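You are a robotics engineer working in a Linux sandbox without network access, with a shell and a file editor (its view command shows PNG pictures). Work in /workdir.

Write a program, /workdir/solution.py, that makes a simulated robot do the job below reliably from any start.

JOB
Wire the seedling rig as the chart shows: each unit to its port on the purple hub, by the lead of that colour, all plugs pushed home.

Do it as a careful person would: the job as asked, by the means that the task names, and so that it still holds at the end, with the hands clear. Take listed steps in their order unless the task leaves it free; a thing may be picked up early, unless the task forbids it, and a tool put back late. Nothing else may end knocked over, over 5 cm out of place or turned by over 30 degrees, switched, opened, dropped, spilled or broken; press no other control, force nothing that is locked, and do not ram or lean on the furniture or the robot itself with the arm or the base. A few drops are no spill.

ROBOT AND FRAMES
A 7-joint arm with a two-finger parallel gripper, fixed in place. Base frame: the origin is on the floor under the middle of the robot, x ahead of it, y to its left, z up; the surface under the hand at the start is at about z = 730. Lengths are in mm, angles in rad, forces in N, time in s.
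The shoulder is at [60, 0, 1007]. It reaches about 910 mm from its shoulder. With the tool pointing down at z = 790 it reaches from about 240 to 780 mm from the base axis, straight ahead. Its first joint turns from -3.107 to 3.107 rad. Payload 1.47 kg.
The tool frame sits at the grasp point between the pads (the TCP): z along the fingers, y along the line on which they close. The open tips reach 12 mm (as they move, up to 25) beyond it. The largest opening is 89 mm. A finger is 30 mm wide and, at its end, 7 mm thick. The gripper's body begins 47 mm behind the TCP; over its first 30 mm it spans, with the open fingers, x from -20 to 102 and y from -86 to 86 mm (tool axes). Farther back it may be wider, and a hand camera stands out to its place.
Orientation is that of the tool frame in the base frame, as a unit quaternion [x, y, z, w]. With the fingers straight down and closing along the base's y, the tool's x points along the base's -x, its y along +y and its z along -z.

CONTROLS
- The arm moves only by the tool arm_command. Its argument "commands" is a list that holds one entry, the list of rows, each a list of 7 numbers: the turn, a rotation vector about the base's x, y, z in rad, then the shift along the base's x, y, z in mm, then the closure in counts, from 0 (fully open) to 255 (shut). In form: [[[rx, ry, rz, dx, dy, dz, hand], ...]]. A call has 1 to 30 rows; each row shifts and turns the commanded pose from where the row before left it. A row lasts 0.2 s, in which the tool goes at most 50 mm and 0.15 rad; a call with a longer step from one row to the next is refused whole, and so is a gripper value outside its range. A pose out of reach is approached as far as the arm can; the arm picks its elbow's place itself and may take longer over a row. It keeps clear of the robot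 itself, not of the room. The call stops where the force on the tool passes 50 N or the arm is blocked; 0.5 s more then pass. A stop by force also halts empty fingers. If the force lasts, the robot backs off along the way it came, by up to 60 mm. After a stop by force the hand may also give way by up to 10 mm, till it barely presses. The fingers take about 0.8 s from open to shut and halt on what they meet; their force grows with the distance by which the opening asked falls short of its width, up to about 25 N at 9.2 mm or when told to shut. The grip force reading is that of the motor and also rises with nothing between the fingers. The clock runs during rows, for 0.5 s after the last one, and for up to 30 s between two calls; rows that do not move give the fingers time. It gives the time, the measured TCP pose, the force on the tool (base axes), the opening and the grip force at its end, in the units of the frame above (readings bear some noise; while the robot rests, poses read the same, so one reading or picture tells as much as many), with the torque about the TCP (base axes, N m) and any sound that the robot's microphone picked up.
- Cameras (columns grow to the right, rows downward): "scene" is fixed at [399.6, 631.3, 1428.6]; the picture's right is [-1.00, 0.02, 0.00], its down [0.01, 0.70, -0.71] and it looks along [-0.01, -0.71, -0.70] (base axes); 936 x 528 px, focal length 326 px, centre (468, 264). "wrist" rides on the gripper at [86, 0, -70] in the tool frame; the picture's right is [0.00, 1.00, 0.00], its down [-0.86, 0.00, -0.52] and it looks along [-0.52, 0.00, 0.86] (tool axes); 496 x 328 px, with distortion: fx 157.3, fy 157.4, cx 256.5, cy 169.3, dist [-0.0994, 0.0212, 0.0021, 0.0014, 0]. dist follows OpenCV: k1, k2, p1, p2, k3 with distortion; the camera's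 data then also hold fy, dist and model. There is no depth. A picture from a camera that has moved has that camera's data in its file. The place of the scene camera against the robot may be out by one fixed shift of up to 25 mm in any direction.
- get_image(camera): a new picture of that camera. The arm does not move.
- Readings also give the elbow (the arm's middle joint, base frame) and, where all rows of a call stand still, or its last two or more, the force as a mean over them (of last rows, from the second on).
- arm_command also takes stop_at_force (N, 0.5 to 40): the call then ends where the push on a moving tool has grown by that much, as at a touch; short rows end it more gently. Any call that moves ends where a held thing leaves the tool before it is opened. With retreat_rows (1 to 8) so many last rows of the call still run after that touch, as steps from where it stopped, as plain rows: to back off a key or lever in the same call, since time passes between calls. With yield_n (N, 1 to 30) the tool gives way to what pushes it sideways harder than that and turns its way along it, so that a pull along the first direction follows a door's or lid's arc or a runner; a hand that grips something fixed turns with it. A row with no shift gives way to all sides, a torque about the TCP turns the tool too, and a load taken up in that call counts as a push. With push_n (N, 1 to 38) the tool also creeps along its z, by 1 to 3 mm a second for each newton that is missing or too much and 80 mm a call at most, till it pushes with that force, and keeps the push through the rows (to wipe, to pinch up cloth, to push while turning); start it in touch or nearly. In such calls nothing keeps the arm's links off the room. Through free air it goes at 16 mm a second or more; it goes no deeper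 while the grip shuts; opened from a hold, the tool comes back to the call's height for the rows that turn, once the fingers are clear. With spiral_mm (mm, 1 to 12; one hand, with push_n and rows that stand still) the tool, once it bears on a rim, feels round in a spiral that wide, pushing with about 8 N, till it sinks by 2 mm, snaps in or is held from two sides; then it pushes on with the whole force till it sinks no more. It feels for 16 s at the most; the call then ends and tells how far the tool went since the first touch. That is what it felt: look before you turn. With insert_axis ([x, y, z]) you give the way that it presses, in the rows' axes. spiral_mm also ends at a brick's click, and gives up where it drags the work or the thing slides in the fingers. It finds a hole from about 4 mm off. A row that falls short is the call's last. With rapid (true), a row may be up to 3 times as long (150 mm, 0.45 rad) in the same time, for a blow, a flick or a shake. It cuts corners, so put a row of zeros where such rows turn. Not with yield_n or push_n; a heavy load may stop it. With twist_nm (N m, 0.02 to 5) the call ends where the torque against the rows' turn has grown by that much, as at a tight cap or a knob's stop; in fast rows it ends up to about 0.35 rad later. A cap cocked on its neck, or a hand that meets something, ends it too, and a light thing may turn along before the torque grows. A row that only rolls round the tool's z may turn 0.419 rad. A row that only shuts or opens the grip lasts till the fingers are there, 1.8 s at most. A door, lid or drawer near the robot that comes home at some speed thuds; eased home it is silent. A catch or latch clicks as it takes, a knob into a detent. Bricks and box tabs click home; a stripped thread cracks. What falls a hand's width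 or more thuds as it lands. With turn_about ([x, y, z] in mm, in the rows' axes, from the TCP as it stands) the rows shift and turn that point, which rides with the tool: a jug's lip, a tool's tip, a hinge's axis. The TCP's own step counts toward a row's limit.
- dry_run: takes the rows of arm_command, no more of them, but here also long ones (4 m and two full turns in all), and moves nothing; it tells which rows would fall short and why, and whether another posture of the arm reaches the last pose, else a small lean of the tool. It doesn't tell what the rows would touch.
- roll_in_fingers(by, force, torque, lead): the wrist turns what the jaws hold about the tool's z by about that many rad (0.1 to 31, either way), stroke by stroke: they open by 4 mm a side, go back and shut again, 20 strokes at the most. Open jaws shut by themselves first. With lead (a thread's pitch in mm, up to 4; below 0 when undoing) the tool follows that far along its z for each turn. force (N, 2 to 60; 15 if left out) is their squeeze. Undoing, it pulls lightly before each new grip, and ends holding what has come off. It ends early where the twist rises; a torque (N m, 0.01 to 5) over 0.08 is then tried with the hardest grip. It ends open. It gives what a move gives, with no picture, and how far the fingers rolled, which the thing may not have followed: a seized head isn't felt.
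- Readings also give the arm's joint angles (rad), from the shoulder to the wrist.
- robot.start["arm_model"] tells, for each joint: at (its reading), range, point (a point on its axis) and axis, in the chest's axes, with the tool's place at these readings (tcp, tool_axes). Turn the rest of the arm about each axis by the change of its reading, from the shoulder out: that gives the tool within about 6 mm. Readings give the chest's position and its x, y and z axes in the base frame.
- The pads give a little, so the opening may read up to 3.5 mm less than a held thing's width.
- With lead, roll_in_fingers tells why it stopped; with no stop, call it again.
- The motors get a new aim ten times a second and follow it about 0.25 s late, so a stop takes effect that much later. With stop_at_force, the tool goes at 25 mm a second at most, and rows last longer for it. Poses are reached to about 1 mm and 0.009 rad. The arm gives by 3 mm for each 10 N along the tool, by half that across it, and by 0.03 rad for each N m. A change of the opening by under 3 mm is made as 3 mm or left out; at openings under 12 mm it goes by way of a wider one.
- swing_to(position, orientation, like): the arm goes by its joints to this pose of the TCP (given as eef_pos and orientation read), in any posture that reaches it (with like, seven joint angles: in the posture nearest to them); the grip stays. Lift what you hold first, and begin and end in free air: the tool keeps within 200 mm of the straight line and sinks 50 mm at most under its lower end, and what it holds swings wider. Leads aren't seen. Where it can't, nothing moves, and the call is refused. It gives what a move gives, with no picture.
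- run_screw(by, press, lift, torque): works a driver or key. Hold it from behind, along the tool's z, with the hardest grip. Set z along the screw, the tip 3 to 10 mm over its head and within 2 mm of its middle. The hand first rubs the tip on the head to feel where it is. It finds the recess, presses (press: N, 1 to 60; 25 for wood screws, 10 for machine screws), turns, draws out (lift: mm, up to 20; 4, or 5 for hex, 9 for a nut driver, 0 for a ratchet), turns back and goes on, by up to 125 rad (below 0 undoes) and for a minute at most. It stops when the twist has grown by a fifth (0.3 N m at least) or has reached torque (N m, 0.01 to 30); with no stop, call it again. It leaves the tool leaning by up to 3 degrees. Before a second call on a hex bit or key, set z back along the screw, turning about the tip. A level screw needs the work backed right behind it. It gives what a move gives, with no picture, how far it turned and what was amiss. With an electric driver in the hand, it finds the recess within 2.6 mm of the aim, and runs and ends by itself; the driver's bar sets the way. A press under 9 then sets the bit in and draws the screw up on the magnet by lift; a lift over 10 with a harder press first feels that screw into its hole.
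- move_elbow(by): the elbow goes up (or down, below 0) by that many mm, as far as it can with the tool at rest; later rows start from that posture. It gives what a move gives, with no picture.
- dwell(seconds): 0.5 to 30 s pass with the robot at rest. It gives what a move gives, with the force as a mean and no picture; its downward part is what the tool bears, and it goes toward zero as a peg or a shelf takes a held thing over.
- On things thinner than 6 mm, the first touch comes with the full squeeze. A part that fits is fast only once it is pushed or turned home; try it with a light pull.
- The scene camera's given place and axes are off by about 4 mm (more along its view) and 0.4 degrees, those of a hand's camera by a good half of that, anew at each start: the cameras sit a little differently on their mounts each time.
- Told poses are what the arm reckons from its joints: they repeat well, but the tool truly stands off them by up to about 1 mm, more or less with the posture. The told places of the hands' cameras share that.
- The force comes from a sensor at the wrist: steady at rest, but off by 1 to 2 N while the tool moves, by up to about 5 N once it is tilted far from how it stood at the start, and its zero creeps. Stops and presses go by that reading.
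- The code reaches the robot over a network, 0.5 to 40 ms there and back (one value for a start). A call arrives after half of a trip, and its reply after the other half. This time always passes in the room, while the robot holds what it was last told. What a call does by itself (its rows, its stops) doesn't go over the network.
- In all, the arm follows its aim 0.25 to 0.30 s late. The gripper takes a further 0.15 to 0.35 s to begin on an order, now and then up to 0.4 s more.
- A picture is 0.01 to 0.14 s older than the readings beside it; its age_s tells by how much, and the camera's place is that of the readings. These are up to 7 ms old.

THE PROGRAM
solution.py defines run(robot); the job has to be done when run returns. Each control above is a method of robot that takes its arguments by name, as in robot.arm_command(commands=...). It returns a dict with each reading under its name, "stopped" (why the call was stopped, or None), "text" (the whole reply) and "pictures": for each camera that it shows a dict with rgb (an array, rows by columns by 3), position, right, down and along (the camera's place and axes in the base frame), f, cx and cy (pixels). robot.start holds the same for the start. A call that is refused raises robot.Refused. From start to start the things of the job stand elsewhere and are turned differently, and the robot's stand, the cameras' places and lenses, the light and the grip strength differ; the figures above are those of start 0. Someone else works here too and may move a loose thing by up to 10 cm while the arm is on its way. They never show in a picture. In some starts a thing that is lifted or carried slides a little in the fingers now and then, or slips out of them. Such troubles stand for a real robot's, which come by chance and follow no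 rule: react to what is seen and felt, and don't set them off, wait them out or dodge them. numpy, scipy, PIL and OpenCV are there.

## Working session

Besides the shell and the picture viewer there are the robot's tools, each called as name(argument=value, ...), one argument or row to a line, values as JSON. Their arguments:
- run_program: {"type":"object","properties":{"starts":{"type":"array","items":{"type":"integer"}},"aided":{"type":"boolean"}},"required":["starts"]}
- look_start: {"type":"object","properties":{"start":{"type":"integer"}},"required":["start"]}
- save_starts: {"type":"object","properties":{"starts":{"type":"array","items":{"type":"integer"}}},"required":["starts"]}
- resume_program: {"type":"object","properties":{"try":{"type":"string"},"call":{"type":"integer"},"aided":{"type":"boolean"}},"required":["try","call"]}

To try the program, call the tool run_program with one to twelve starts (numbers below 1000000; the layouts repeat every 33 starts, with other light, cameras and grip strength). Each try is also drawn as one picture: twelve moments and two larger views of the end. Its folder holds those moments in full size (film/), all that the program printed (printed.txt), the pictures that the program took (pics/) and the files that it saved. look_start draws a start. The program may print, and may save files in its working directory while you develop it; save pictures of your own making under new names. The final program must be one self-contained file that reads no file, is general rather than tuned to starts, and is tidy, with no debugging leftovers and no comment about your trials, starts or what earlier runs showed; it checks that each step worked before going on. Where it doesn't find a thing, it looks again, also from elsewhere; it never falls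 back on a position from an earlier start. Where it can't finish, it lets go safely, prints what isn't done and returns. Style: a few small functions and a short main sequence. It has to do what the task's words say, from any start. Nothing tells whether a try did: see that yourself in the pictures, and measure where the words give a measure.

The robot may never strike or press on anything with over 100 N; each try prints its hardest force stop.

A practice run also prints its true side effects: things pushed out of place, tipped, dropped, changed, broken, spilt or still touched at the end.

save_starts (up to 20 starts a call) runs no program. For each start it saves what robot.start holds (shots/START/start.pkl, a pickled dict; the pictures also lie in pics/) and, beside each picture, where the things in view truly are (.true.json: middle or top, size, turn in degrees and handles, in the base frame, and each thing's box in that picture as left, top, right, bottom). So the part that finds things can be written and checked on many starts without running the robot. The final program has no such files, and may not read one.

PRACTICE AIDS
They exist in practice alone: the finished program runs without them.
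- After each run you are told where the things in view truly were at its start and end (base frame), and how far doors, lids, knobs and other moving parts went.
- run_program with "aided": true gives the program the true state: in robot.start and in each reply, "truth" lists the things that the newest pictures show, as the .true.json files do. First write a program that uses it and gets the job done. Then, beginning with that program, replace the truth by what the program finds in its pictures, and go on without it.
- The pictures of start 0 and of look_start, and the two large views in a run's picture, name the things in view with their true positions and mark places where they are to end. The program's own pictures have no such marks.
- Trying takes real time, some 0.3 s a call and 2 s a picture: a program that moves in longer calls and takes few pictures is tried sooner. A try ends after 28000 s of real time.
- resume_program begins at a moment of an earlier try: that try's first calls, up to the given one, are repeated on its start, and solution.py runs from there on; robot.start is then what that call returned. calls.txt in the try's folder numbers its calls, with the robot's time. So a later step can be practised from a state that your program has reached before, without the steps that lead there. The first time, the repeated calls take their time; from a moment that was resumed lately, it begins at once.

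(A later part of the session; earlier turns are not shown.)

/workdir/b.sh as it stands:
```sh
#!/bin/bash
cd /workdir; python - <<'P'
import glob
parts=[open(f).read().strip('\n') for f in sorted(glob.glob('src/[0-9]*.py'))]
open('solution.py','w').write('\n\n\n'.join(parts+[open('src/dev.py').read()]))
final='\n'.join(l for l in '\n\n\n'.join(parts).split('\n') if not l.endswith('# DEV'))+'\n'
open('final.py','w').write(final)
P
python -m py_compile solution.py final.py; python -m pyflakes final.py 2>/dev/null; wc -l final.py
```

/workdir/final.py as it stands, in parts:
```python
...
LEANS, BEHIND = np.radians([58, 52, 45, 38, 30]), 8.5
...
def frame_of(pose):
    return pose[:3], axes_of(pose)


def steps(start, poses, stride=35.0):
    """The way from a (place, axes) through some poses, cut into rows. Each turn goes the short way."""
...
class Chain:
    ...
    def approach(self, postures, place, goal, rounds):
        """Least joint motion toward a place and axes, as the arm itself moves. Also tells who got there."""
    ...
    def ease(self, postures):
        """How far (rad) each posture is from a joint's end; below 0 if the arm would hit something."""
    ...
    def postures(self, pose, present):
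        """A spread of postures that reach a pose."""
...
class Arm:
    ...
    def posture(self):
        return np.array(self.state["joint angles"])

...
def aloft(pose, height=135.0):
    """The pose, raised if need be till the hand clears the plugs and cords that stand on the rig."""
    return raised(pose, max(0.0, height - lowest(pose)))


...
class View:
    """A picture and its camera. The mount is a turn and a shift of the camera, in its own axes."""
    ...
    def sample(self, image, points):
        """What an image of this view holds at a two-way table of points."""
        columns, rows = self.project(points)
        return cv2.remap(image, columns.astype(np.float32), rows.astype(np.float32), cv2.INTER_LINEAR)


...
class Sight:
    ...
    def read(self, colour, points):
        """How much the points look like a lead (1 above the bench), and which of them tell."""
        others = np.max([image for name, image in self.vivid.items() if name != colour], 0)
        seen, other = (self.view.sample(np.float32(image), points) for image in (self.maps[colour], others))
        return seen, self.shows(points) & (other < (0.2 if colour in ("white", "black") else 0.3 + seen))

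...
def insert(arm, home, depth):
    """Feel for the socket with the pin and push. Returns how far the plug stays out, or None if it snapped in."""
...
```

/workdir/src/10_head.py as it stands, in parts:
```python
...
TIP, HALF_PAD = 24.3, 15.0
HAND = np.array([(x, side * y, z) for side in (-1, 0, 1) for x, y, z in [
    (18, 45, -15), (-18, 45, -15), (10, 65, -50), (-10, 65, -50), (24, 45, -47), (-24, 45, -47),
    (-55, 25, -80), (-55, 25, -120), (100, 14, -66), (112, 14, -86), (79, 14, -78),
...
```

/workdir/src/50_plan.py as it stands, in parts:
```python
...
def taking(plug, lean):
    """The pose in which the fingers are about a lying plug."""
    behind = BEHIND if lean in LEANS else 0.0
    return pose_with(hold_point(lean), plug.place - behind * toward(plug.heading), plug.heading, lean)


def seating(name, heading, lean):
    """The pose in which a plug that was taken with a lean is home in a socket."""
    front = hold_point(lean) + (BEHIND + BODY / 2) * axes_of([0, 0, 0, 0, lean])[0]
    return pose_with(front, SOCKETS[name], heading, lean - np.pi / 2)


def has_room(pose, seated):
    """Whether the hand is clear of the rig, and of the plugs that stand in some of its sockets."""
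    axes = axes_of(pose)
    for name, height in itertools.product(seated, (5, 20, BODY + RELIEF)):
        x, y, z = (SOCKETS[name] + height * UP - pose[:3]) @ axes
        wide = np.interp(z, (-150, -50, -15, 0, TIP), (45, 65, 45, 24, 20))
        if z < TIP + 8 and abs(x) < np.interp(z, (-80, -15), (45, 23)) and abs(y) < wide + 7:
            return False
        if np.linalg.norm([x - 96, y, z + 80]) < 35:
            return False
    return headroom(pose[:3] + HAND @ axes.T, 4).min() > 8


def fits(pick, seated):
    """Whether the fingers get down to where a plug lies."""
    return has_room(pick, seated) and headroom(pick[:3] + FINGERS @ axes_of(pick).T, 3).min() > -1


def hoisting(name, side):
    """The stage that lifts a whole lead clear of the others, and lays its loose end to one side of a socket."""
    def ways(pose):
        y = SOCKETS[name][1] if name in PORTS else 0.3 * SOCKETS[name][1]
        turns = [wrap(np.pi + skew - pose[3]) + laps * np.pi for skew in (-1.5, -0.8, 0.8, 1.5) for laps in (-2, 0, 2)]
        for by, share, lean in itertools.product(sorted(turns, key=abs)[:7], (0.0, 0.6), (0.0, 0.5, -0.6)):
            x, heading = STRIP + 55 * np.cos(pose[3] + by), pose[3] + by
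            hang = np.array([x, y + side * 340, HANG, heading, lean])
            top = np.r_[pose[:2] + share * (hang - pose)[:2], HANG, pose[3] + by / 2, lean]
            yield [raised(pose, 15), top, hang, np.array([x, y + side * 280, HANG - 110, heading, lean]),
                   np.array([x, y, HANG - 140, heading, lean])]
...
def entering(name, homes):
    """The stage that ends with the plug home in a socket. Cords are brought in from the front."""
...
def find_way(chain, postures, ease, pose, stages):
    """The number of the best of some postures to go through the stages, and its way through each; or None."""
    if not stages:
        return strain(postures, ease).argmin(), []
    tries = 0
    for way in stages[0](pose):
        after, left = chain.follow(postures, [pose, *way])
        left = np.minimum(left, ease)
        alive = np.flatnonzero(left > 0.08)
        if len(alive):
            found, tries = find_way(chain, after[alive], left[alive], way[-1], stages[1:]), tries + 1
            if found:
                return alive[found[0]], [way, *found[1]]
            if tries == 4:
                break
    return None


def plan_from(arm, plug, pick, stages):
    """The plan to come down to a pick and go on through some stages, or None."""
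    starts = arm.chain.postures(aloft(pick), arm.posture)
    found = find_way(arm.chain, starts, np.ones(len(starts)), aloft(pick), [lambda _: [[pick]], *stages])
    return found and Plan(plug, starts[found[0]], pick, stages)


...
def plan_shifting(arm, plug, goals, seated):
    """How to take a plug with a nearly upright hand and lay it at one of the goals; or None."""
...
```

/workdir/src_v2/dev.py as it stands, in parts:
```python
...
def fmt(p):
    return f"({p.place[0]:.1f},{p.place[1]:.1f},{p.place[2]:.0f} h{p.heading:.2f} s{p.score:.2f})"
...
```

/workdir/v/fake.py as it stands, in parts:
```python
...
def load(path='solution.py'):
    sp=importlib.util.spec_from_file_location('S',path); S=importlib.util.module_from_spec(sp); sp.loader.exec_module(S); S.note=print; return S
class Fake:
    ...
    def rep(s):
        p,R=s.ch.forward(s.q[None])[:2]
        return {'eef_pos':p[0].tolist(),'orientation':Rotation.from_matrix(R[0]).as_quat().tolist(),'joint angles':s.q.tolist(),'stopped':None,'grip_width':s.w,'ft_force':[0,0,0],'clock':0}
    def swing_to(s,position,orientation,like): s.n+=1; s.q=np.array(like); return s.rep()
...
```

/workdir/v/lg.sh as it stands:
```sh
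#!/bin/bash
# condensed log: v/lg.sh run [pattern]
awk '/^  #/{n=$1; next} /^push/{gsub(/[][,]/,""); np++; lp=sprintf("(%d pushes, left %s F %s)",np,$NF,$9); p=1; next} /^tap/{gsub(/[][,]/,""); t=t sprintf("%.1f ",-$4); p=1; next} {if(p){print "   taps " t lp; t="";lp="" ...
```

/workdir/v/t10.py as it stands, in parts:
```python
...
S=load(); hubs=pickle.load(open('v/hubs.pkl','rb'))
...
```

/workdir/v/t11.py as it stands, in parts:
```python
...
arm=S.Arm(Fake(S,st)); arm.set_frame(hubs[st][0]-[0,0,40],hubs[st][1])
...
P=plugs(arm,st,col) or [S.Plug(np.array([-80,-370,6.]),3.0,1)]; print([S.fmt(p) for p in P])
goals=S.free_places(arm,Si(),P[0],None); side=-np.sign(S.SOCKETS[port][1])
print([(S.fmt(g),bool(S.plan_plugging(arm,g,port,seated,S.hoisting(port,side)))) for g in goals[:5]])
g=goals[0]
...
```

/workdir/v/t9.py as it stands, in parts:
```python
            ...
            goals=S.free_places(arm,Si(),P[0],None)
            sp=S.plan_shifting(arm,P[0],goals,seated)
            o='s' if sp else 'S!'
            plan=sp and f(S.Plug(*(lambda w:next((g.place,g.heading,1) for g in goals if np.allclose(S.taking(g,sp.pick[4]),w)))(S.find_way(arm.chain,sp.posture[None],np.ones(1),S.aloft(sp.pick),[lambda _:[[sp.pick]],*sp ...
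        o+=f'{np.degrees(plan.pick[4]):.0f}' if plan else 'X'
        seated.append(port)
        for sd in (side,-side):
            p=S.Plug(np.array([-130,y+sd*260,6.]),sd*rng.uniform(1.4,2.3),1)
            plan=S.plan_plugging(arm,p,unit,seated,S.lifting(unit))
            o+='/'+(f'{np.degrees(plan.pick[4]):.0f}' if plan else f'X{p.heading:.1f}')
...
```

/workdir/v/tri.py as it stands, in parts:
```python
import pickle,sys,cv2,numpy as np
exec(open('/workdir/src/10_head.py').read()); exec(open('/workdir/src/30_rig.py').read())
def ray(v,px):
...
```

```bash
cd /workdir && python - <<'P'
t=open('v/t11.py').read()
t=t[:t.index("print([(S.fmt(g)")]+'''sp=S.plan_shifting(arm,P[0],goals,seated)
w=S.find_way(arm.chain,sp.posture[None],np.ones(1),S.aloft(sp.pick),[lambda _:[[sp.pick]],*sp.stages])[1][-1][-1]
g=next(g for g in goals if np.allclose(S.taking(g,sp.pick[4]),w)); print(S.fmt(g))
for lean in S.LEANS:
    pick=S.taking(g,lean); starts=arm.chain.postures(S.aloft(pick),arm.posture)
    homes=[S.seating(port,np.pi+k,lean) for k in (0.3, -0.3, 0.55, -0.55, 0.85, -0.85, 1.2, -1.2)]
    print(round(lean,2),len(starts),S.fits(pick,seated),''.join(str(int(S.has_room(h,seated) and len(arm.chain.postures(h,arm.posture))>0)) for h in homes),[bool(S.plan_from(arm,g,pick,x)) for x in ([],[S.hoisting(port,side)])],starts[:1])
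'''
open('v/t11.py','w').write(t)
P
python v/t11.py 12 black; python v/t11.py 6 green;  python v/t11.py 24 white;  python v/t11.py 14 green
```

```text
['(-72.9,487.4,6 h3.02 s1.00)', '(-77.9,449.1,6 h3.02 s1.00)']
(-130.0,240.0,6 h-2.50 s1.00)
1.01 6 True 11111010 [True, True] [[ 1.99  1.11 -1.08  1.21  0.48  2.24  2.59]]
0.91 5 True 11101010 [True, True] [[ 1.9   0.83 -0.77  1.38  0.29  2.03  2.79]]
0.79 4 True 11101010 [True, True] [[ 1.88  0.66 -0.65  1.54  0.22  1.85  2.88]]
0.66 4 True 11101010 [True, True] [[ 1.72  0.47 -0.41  1.69  0.11  1.68  3.  ]]
0.52 4 True 11101010 [True, True] [[ 1.94  0.37 -0.63  1.85  0.15  1.52  2.96]]
['(5.1,356.5,6 h2.58 s1.00)', '(-14.9,324.4,6 h2.58 s1.00)']
(-130.0,180.0,6 h-2.22 s1.00)
1.01 0 True 11110000 [False, False] []
0.91 0 True 11000000 [False, False] []
0.79 7 True 11000000 [True, True] [[ 1.77  1.25 -1.1   0.67  0.56  2.22  2.49]]
0.66 6 True 11000000 [True, True] [[ 1.95  1.14 -1.16  1.02  0.57  2.01  2.43]]
0.52 6 True 11000000 [True, True] [[ 1.89  0.79 -0.75  1.31  0.27  1.7   2.61]]
['(-80.0,-370.0,6 h3.00 s1.00)']
(-130.0,-60.0,6 h2.43 s1.00)
1.01 5 False 11111111 [False, False] [[ 0.41  0.76 -0.17  1.33  0.29  2.07 -2.98]]
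0.91 5 False 11111111 [False, False] [[ 0.46  0.66 -0.21  1.45  0.29  1.95 -2.99]]
0.79 5 False 11111010 [False, False] [[ 0.52  0.54 -0.25  1.59  0.27  1.8  -2.99]]
0.66 6 True 11111010 [True, True] [[ 0.59  0.43 -0.29  1.73  0.26  1.66 -2.99]]
0.52 9 True 11111000 [True, True] [[ 0.76  0.32 -0.45  1.88  0.25  1.5  -2.99]]
['(-123.0,330.0,6 h-2.76 s1.00)', '(-109.0,295.0,6 h-2.76 s1.00)']
(-130.0,270.0,6 h-1.69 s1.00)
1.01 10 True 11110000 [True, True] [[ 1.68  0.27 -0.85  2.25 -0.38  1.56  2.62]]
0.91 11 True 11000000 [True, True] [[ 1.67  0.14 -0.86  2.3  -0.42  1.52  2.65]]
0.79 12 True 11000000 [True, True] [[ 1.65 -0.02 -0.86  2.36 -0.46  1.48  2.69]]
0.66 11 True 10000000 [True, True] [[ 1.6  -0.17 -0.84  2.42 -0.51  1.43  2.72]]
0.52 11 True 10000000 [True, True] [[ 1.51 -0.32 -0.79  2.49 -0.55  1.37  2.73]]
```

```bash
cd /workdir && python - <<'P'
s=open('src/50_plan.py').read()
s=s.replace('''        for by, share, lean in itertools.product(sorted(turns, key=abs)[:7], (0.0, 0.6), (0.0, 0.5, -0.6)):
''','''        options = itertools.product(sorted(turns, key=abs)[:8], (0.0, 0.6), (0.0, 0.5, -0.6))
        for by, share, lean in sorted(options, key=lambda option: np.abs(option) @ (0.4, 2, 1)):
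''').replace("tries == 4","tries == 12")
open('src/50_plan.py','w').write(s)
P
./b.sh; export OMP_NUM_THREADS=1; (python v/t9.py 0 6 10 12 14 17 18 > v/o1.txt 2>&1 &  python v/t9.py 23 24 25 26 28 29 > v/o2.txt 2>&1; wait); cat v/o1.txt v/o2.txt
```

```text
1028 final.py
0 [-389.    6.] 30/52/58 38/58/58 58/52/58 58/52/58 58/52/52 s58/52/58 t 6
6 [-558.  -89.] 45/52/58 58/52/58 s45/52/52 30/58/58 s45/58/58 s52/52/58 t 7
10 [-396.   16.] 52/52/58 38/X-2.3/58 58/52/58 58/52/58 45/58/52 s58/52/58 t 6
12 [-458.   15.] 58/58/52 38/45/58 58/52/58 38/52/58 58/58/52 30/58/58 t 4
14 [-392.  168.] 38/58/52 52/52/58 sX/52/58 s58/52/58 sX/58/52 38/58/58 t 25
17 [-392.  -32.] 58/58/58 38/58/58 30/58/58 58/58/58 58/58/58 30/52/58 t 6
18 [-392.   68.] 58/58/52 38/58/58 58/52/58 45/X2.3/58 s58/52/58 58/52/58 t 7
23 [-396.   64.] 52/52/58 45/58/58 58/52/58 45/52/58 s58/52/52 45/52/58 t 6
24 [-510.   65.] 52/52/58 52/52/58 58/52/52 s38/58/58 58/58/58 s58/52/58 t 5
25 [-392.  120.] 58/52/58 52/X-2.3/58 58/52/52 38/52/58 s58/58/52 58/52/58 t 10
26 [-461.  -34.] 38/58/52 58/45/58 s58/52/58 45/52/58 30/58/52 30/58/58 t 5
28 [-457.  114.] 38/58/52 52/52/58 58/52/58 s58/58/58 s58/58/52 30/58/58 t 6
29 [-502.   82.] 38/58/58 38/58/58 58/58/58 s38/58/58 58/58/58 30/52/58 t 5
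```

```bash
cd /workdir && cat >> v/t11.py <<'P'
def trace(q,way):
    ch=arm.chain
    for place,axes in S.steps(S.frame_of(way[0]),way[1:]):
        a,r=ch.approach(q[None],place,axes,3); e=ch.ease(a)[0]
        if not r[0] or e<0.08 or np.abs(a[0]-q).max()>0.45: return None,f'dies at {place.round()} reached {r[0]} ease {e:.2f} jump {np.abs(a[0]-q).max():.2f} q {a[0]}'
        q=a[0]
    return q,'ok'
lean=S.LEANS[0]; pick=S.taking(g,lean); homes=[h for h in [S.seating(port,np.pi+k,lean) for k in (0.3, -0.3, 0.55, -0.55)]]
q0=arm.chain.postures(S.aloft(pick),arm.posture)
n=0
for way in S.hoisting(port,side)(pick):
    for q in q0:
        q1,msg=trace(q,[S.aloft(pick),pick,*way])
        if q1 is not None:
            print(way[-1],q1)
            for w in list(S.entering(port,homes)(way[-1]))[::3]: print('   ',w[-1][3].round(2),trace(q1,[way[-1],*w])[1])
            n+=1; break
    if n>1: break
P
python v/t11.py 14 green | tail -10;  python v/t11.py 14 blue | tail -16
```

```text
[-133.89   66.    300.     -1.64    0.5 ] [ 0.56 -0.8  -0.36  2.51 -0.71  1.62  2.02]
    3.44 dies at [-20.  60.  72.] reached False ease 0.00 jump 0.29 q [ 1.1  -0.43 -1.6   2.88 -0.24 -0.13  2.41]
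    2.84 dies at [-103.   66.  200.] reached True ease 0.04 jump 0.09 q [ 0.33 -0.54 -0.52  2.57 -0.43  1.18  3.01]
    3.69 dies at [-18.  55.  72.] reached False ease 0.00 jump 0.18 q [ 1.05 -0.56 -1.6   2.78 -0.26  0.1   2.13]
    2.59 dies at [-108.   66.  216.] reached True ease 0.06 jump 0.10 q [ 0.34 -0.53 -0.48  2.53 -0.44  1.27  3.  ]
[-168.32   66.    300.     -2.34    0.5 ] [ 0.46 -0.63 -0.38  2.38 -0.51  1.78  2.53]
    3.44 dies at [-20.  60.  72.] reached False ease 0.00 jump 0.29 q [ 1.1  -0.43 -1.6   2.88 -0.23 -0.13  2.41]
    2.84 dies at [-125.   66.  222.] reached True ease 0.05 jump 0.09 q [ 0.33 -0.55 -0.5   2.51 -0.39  1.35  3.01]
    3.69 dies at [-18.  55.  72.] reached False ease 0.00 jump 0.18 q [ 1.05 -0.56 -1.6   2.78 -0.25  0.1   2.12]
    2.59 dies at [-133.   66.  236.] reached True ease 0.04 jump 0.10 q [ 0.33 -0.54 -0.47  2.46 -0.38  1.44  3.02]
['(-136.0,-434.0,6 h-3.14 s1.00)', '(-136.0,-472.0,6 h-3.14 s1.00)']
(-130.0,-120.0,6 h2.25 s1.00)
1.01 6 False 11110000 [False, False] [[-0.22  1.09 -1.1   1.27  0.52  2.24  2.64]]
0.91 5 True 11000000 [True, True] [[-0.15  0.99 -1.1   1.41  0.51  2.11  2.67]]
0.79 5 True 11000000 [True, True] [[-0.07  0.86 -1.1   1.56  0.49  1.95  2.71]]
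0.66 7 True 11000000 [True, True] [[ 0.02  0.73 -1.12  1.71  0.45  1.78  2.76]]
0.52 7 True 11000000 [True, True] [[-0.14  0.38 -0.8   1.89  0.23  1.52  2.99]]
```

```bash
cd /workdir && cat > v/fing.py <<'P'
import sys; sys.path.insert(0,'v')
from fake import *
import cv2
S=load(); D=pickle.load(open('runs/012_start3/data.pkl','rb')); ims=[]
L=[e for e in D['log'] if e['state']['grip_width']<13][:1]+[D['log'][9]]
for e in L:
    v=S.View(e['pic'],np.zeros(3),np.eye(3),D['mount']); p=np.array(e['state']['eef_pos']); R=Rotation.from_quat(e['state']['orientation']).as_matrix()
    y,z=np.meshgrid(np.arange(-80,80,0.25),np.arange(60,-60,-0.25))
    pts=p+np.stack([15+0*y,y,z],-1)@R.T
    im=(v.sample(v.rgb,pts)**0.6*9).clip(0,255)[...,::-1].astype(np.uint8).copy()
    for k in range(-80,80,20): cv2.line(im,((k+80)*4,0),((k+80)*4,480),(0,255,255),1); cv2.putText(im,str(k),((k+80)*4,12),0,0.4,(0,0,255))
    for k in range(-60,60,20): cv2.line(im,(0,(60-k)*4),(640,(60-k)*4),(0,255,255),1); cv2.putText(im,str(k),(2,(60-k)*4),0,0.4,(0,0,255))
    ims.append(im)
cv2.imwrite('v/a.png',np.hstack(ims))
P
python v/fing.py
```

```text
(no output)
```

View /workdir/v/a.png

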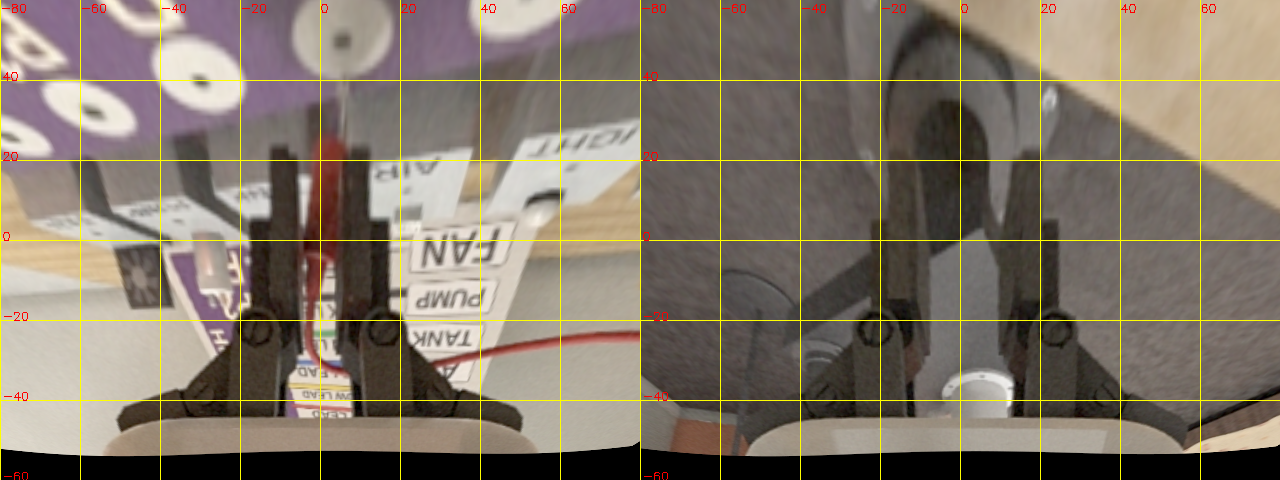

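```bash
cd /workdir && python - <<'P'
s=open('src/50_plan.py').read()
s=s.replace("(-150, -50, -15, 0, TIP), (45, 65, 45, 24, 20)","(-150, -55, -25, 5, TIP), (45, 65, 26, 25, 19)")
open('src/50_plan.py','w').write(s)
h=open('src/10_head.py').read()
h=h.replace("(18, 45, -15), (-18, 45, -15), (10, 65, -50), (-10, 65, -50)","(18, 27, -20), (-18, 27, -20), (10, 65, -55), (-10, 65, -55)")
open('src/10_head.py','w').write(h)
P
./b.sh; export OMP_NUM_THREADS=1; (python v/t9.py 14 0 > v/o1.txt 2>&1 &  python v/t9.py 25 23 18 10 > v/o2.txt 2>&1; wait); cat v/o1.txt v/o2.txt; grep -B3 -A12 "^press" runs/012_start0/log.txt | grep -E "^press" | head -20; grep -E "pop|thud" runs/012_start0/log.txt | grep -v EVENT | cut -c1-170 | head -5
```

```text
1028 final.py
14 [-392.  168.] 38/52/58 52/58/58 s52/52/58 s58/52/58 s52/52/52 38/52/58 t 20
0 [-389.    6.] 30/52/58 38/52/58 58/52/52 58/58/58 58/58/58 s58/52/58 t 5
25 [-392.  120.] 58/52/58 52/58/58 58/52/58 38/52/58 s58/52/52 58/52/58 t 12
23 [-396.   64.] 52/52/58 45/52/58 58/52/52 45/58/58 30/58/58 45/52/58 t 6
18 [-392.   68.] 58/52/58 38/X-2.3/58 58/52/58 45/52/58 38/58/52 58/52/58 t 6
10 [-396.   16.] 52/58/52 38/45/58 58/52/58 58/52/58 45/58/52 s58/58/58 t 5
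press 0.0 [0.0, 0.1, -0.0]
press 0.0 [-0.0, 0.0, 0.0]
press 0.0 [-0.0, -0.0, 0.0]
press 0.0 [-0.0, 0.0, 0.0]
press 0.0 [0.1, -0.3, -0.0]
press 0.0 [-0.0, 0.0, 0.0]
press 0.0 [0.0, -0.0, -0.0]
press 0.0 [0.0, -0.0, -0.0]
press 0.0 [-0.1, 0.2, -0.1]
press 12.0 [0.1, -0.0, 0.1]
press 0.0 [-0.0, 0.0, 0.0]
press 0.0 [0.0, 0.0, 0.0]
press 0.0 [0.0, -0.1, 0.1]
press 0.0 [0.0, -0.0, 0.0]
press 0.0 [-0.0, 0.0, 0.0]
press 0.0 [0.0, -0.1, -0.2]
press 7.2 [0.1, 0.1, 0.2]
press 0.0 [-0.0, -0.0, -0.0]
press 0.0 [0.0, -0.0, -0.0]
press 0.0 [-0.0, 0.0, 0.0]
  #254 arm_c 5  t 325.1 real 343 [453.3, 7.6, 820.2] F [-0.1, 0.2, -0.6] w 12.0 q [0.03, 0.01, -0.01, 2.51, 0.0, 0.62, 0.02] pop 
  #346 arm_c 5  t 442.4 real 495 [453.4, 7.4, 820.4] F [-0.6, 0.2, -0.7] w 12.0 q [0.08, 0.01, -0.06, 2.51, -0.01, 0.63, 0.02] pop 
  #649 arm_c 5  t 831.9 real 925 [453.0, 95.0, 820.3] F [-0.4, 0.1, -0.3] w 12.0 q [0.33, 0.04, -0.09, 2.47, 0.01, 0.63, 0.24] pop 
  #877 arm_c 5  t 1089.3 real 1224 [453.9, 95.4, 820.1] F [-0.4, 0.3, 0.1] w 12.0 q [0.02, 0.04, 0.22, 2.47, -0.01, 0.63, 0.25] pop 
  #1003 arm_c 2  t 1235.9 real 1480 [541.6, 92.5, 889.4] F [-0.2, -0.4, 0.1] w 24.0 q [-0.02, 0.16, 0.22, 2.09, -0.04, 0.9, -2.32] pop 
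```

```bash
cd /workdir && v/lg.sh 012_start0 'touch\|search\|mess\|close' | awk '/PLAN yellow LIGHT \(-99/{p=1} p{print; n++} n>14{exit}' | cut -c1-200; python - <<'P'
import pickle
D=pickle.load(open('runs/012_start3/data.pkl','rb'))
print(D['log'][10]['state'].keys()); print(D['log'][10]['truth'][:2], len(D['log'][10]['truth']))
P
```

```text
#693 PLAN yellow LIGHT (-99.7,323.3,6 h1.29 s0.95) lean 1.05 to None
#706 hover true(88.3,102.8,69.0 h-1.32 tilt13) tip [70.6, 114.2, 92.9]
   taps -0.7 
#710 deck 0.7
   taps -0.0 -0.0 -0.1 0.1 -0.0 -0.0 -0.2 0.1 -0.0 0.1 0.1 -0.0 0.1 -0.0 -0.0 -0.0 -0.0 -0.2 0.5 -0.0 -0.0 0.8 (34 pushes, left -5.6 F 8.3)
#794 press 0.0 [0.0, -0.0, -0.0]
   taps (12 pushes, left -7.0 F -0.1)
#809 press 0.0 [0.0, -0.0, -0.0]
   taps (14 pushes, left -6.5 F -0.1)
#828 press 0.0 [-0.1, 0.2, -0.1]
   taps (16 pushes, left -5.4 F 0.1)
#844 TROUBLE yellow the plug did not snap in
#868 TROUBLE yellow no loose plug was found
#871 DRAW OUT yellow A -1.0
#877 EVENT #877 pop 
dict_keys(['stopped', 'text', 'clock', 'eef_pos', 'orientation', 'ft_force', 'moment', 'grip_width', 'grip_force', 'joint angles', 'elbow', "joints allow a turn about the tool's z of", 'chest position', 'chest axes'])
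[{'name': 'red lead', 'centre': [240.0, 573.0, 733.0], 'corners': [[183.0, 494.0, 736.0], [215.0, 473.0, 736.0], [292.0, 642.0, 732.0], [262.0, 654.0, 732.0]], 'top_z': 736.0}, {'name': 'red plug', 'centre': [174.0, 473.0, 736.0], 'size': [12.0, 12.0, 50.0], 'yaw': 158.0, 'tilt': 90, 'foot_top_z': [730.0, 742.0]}] 16
```

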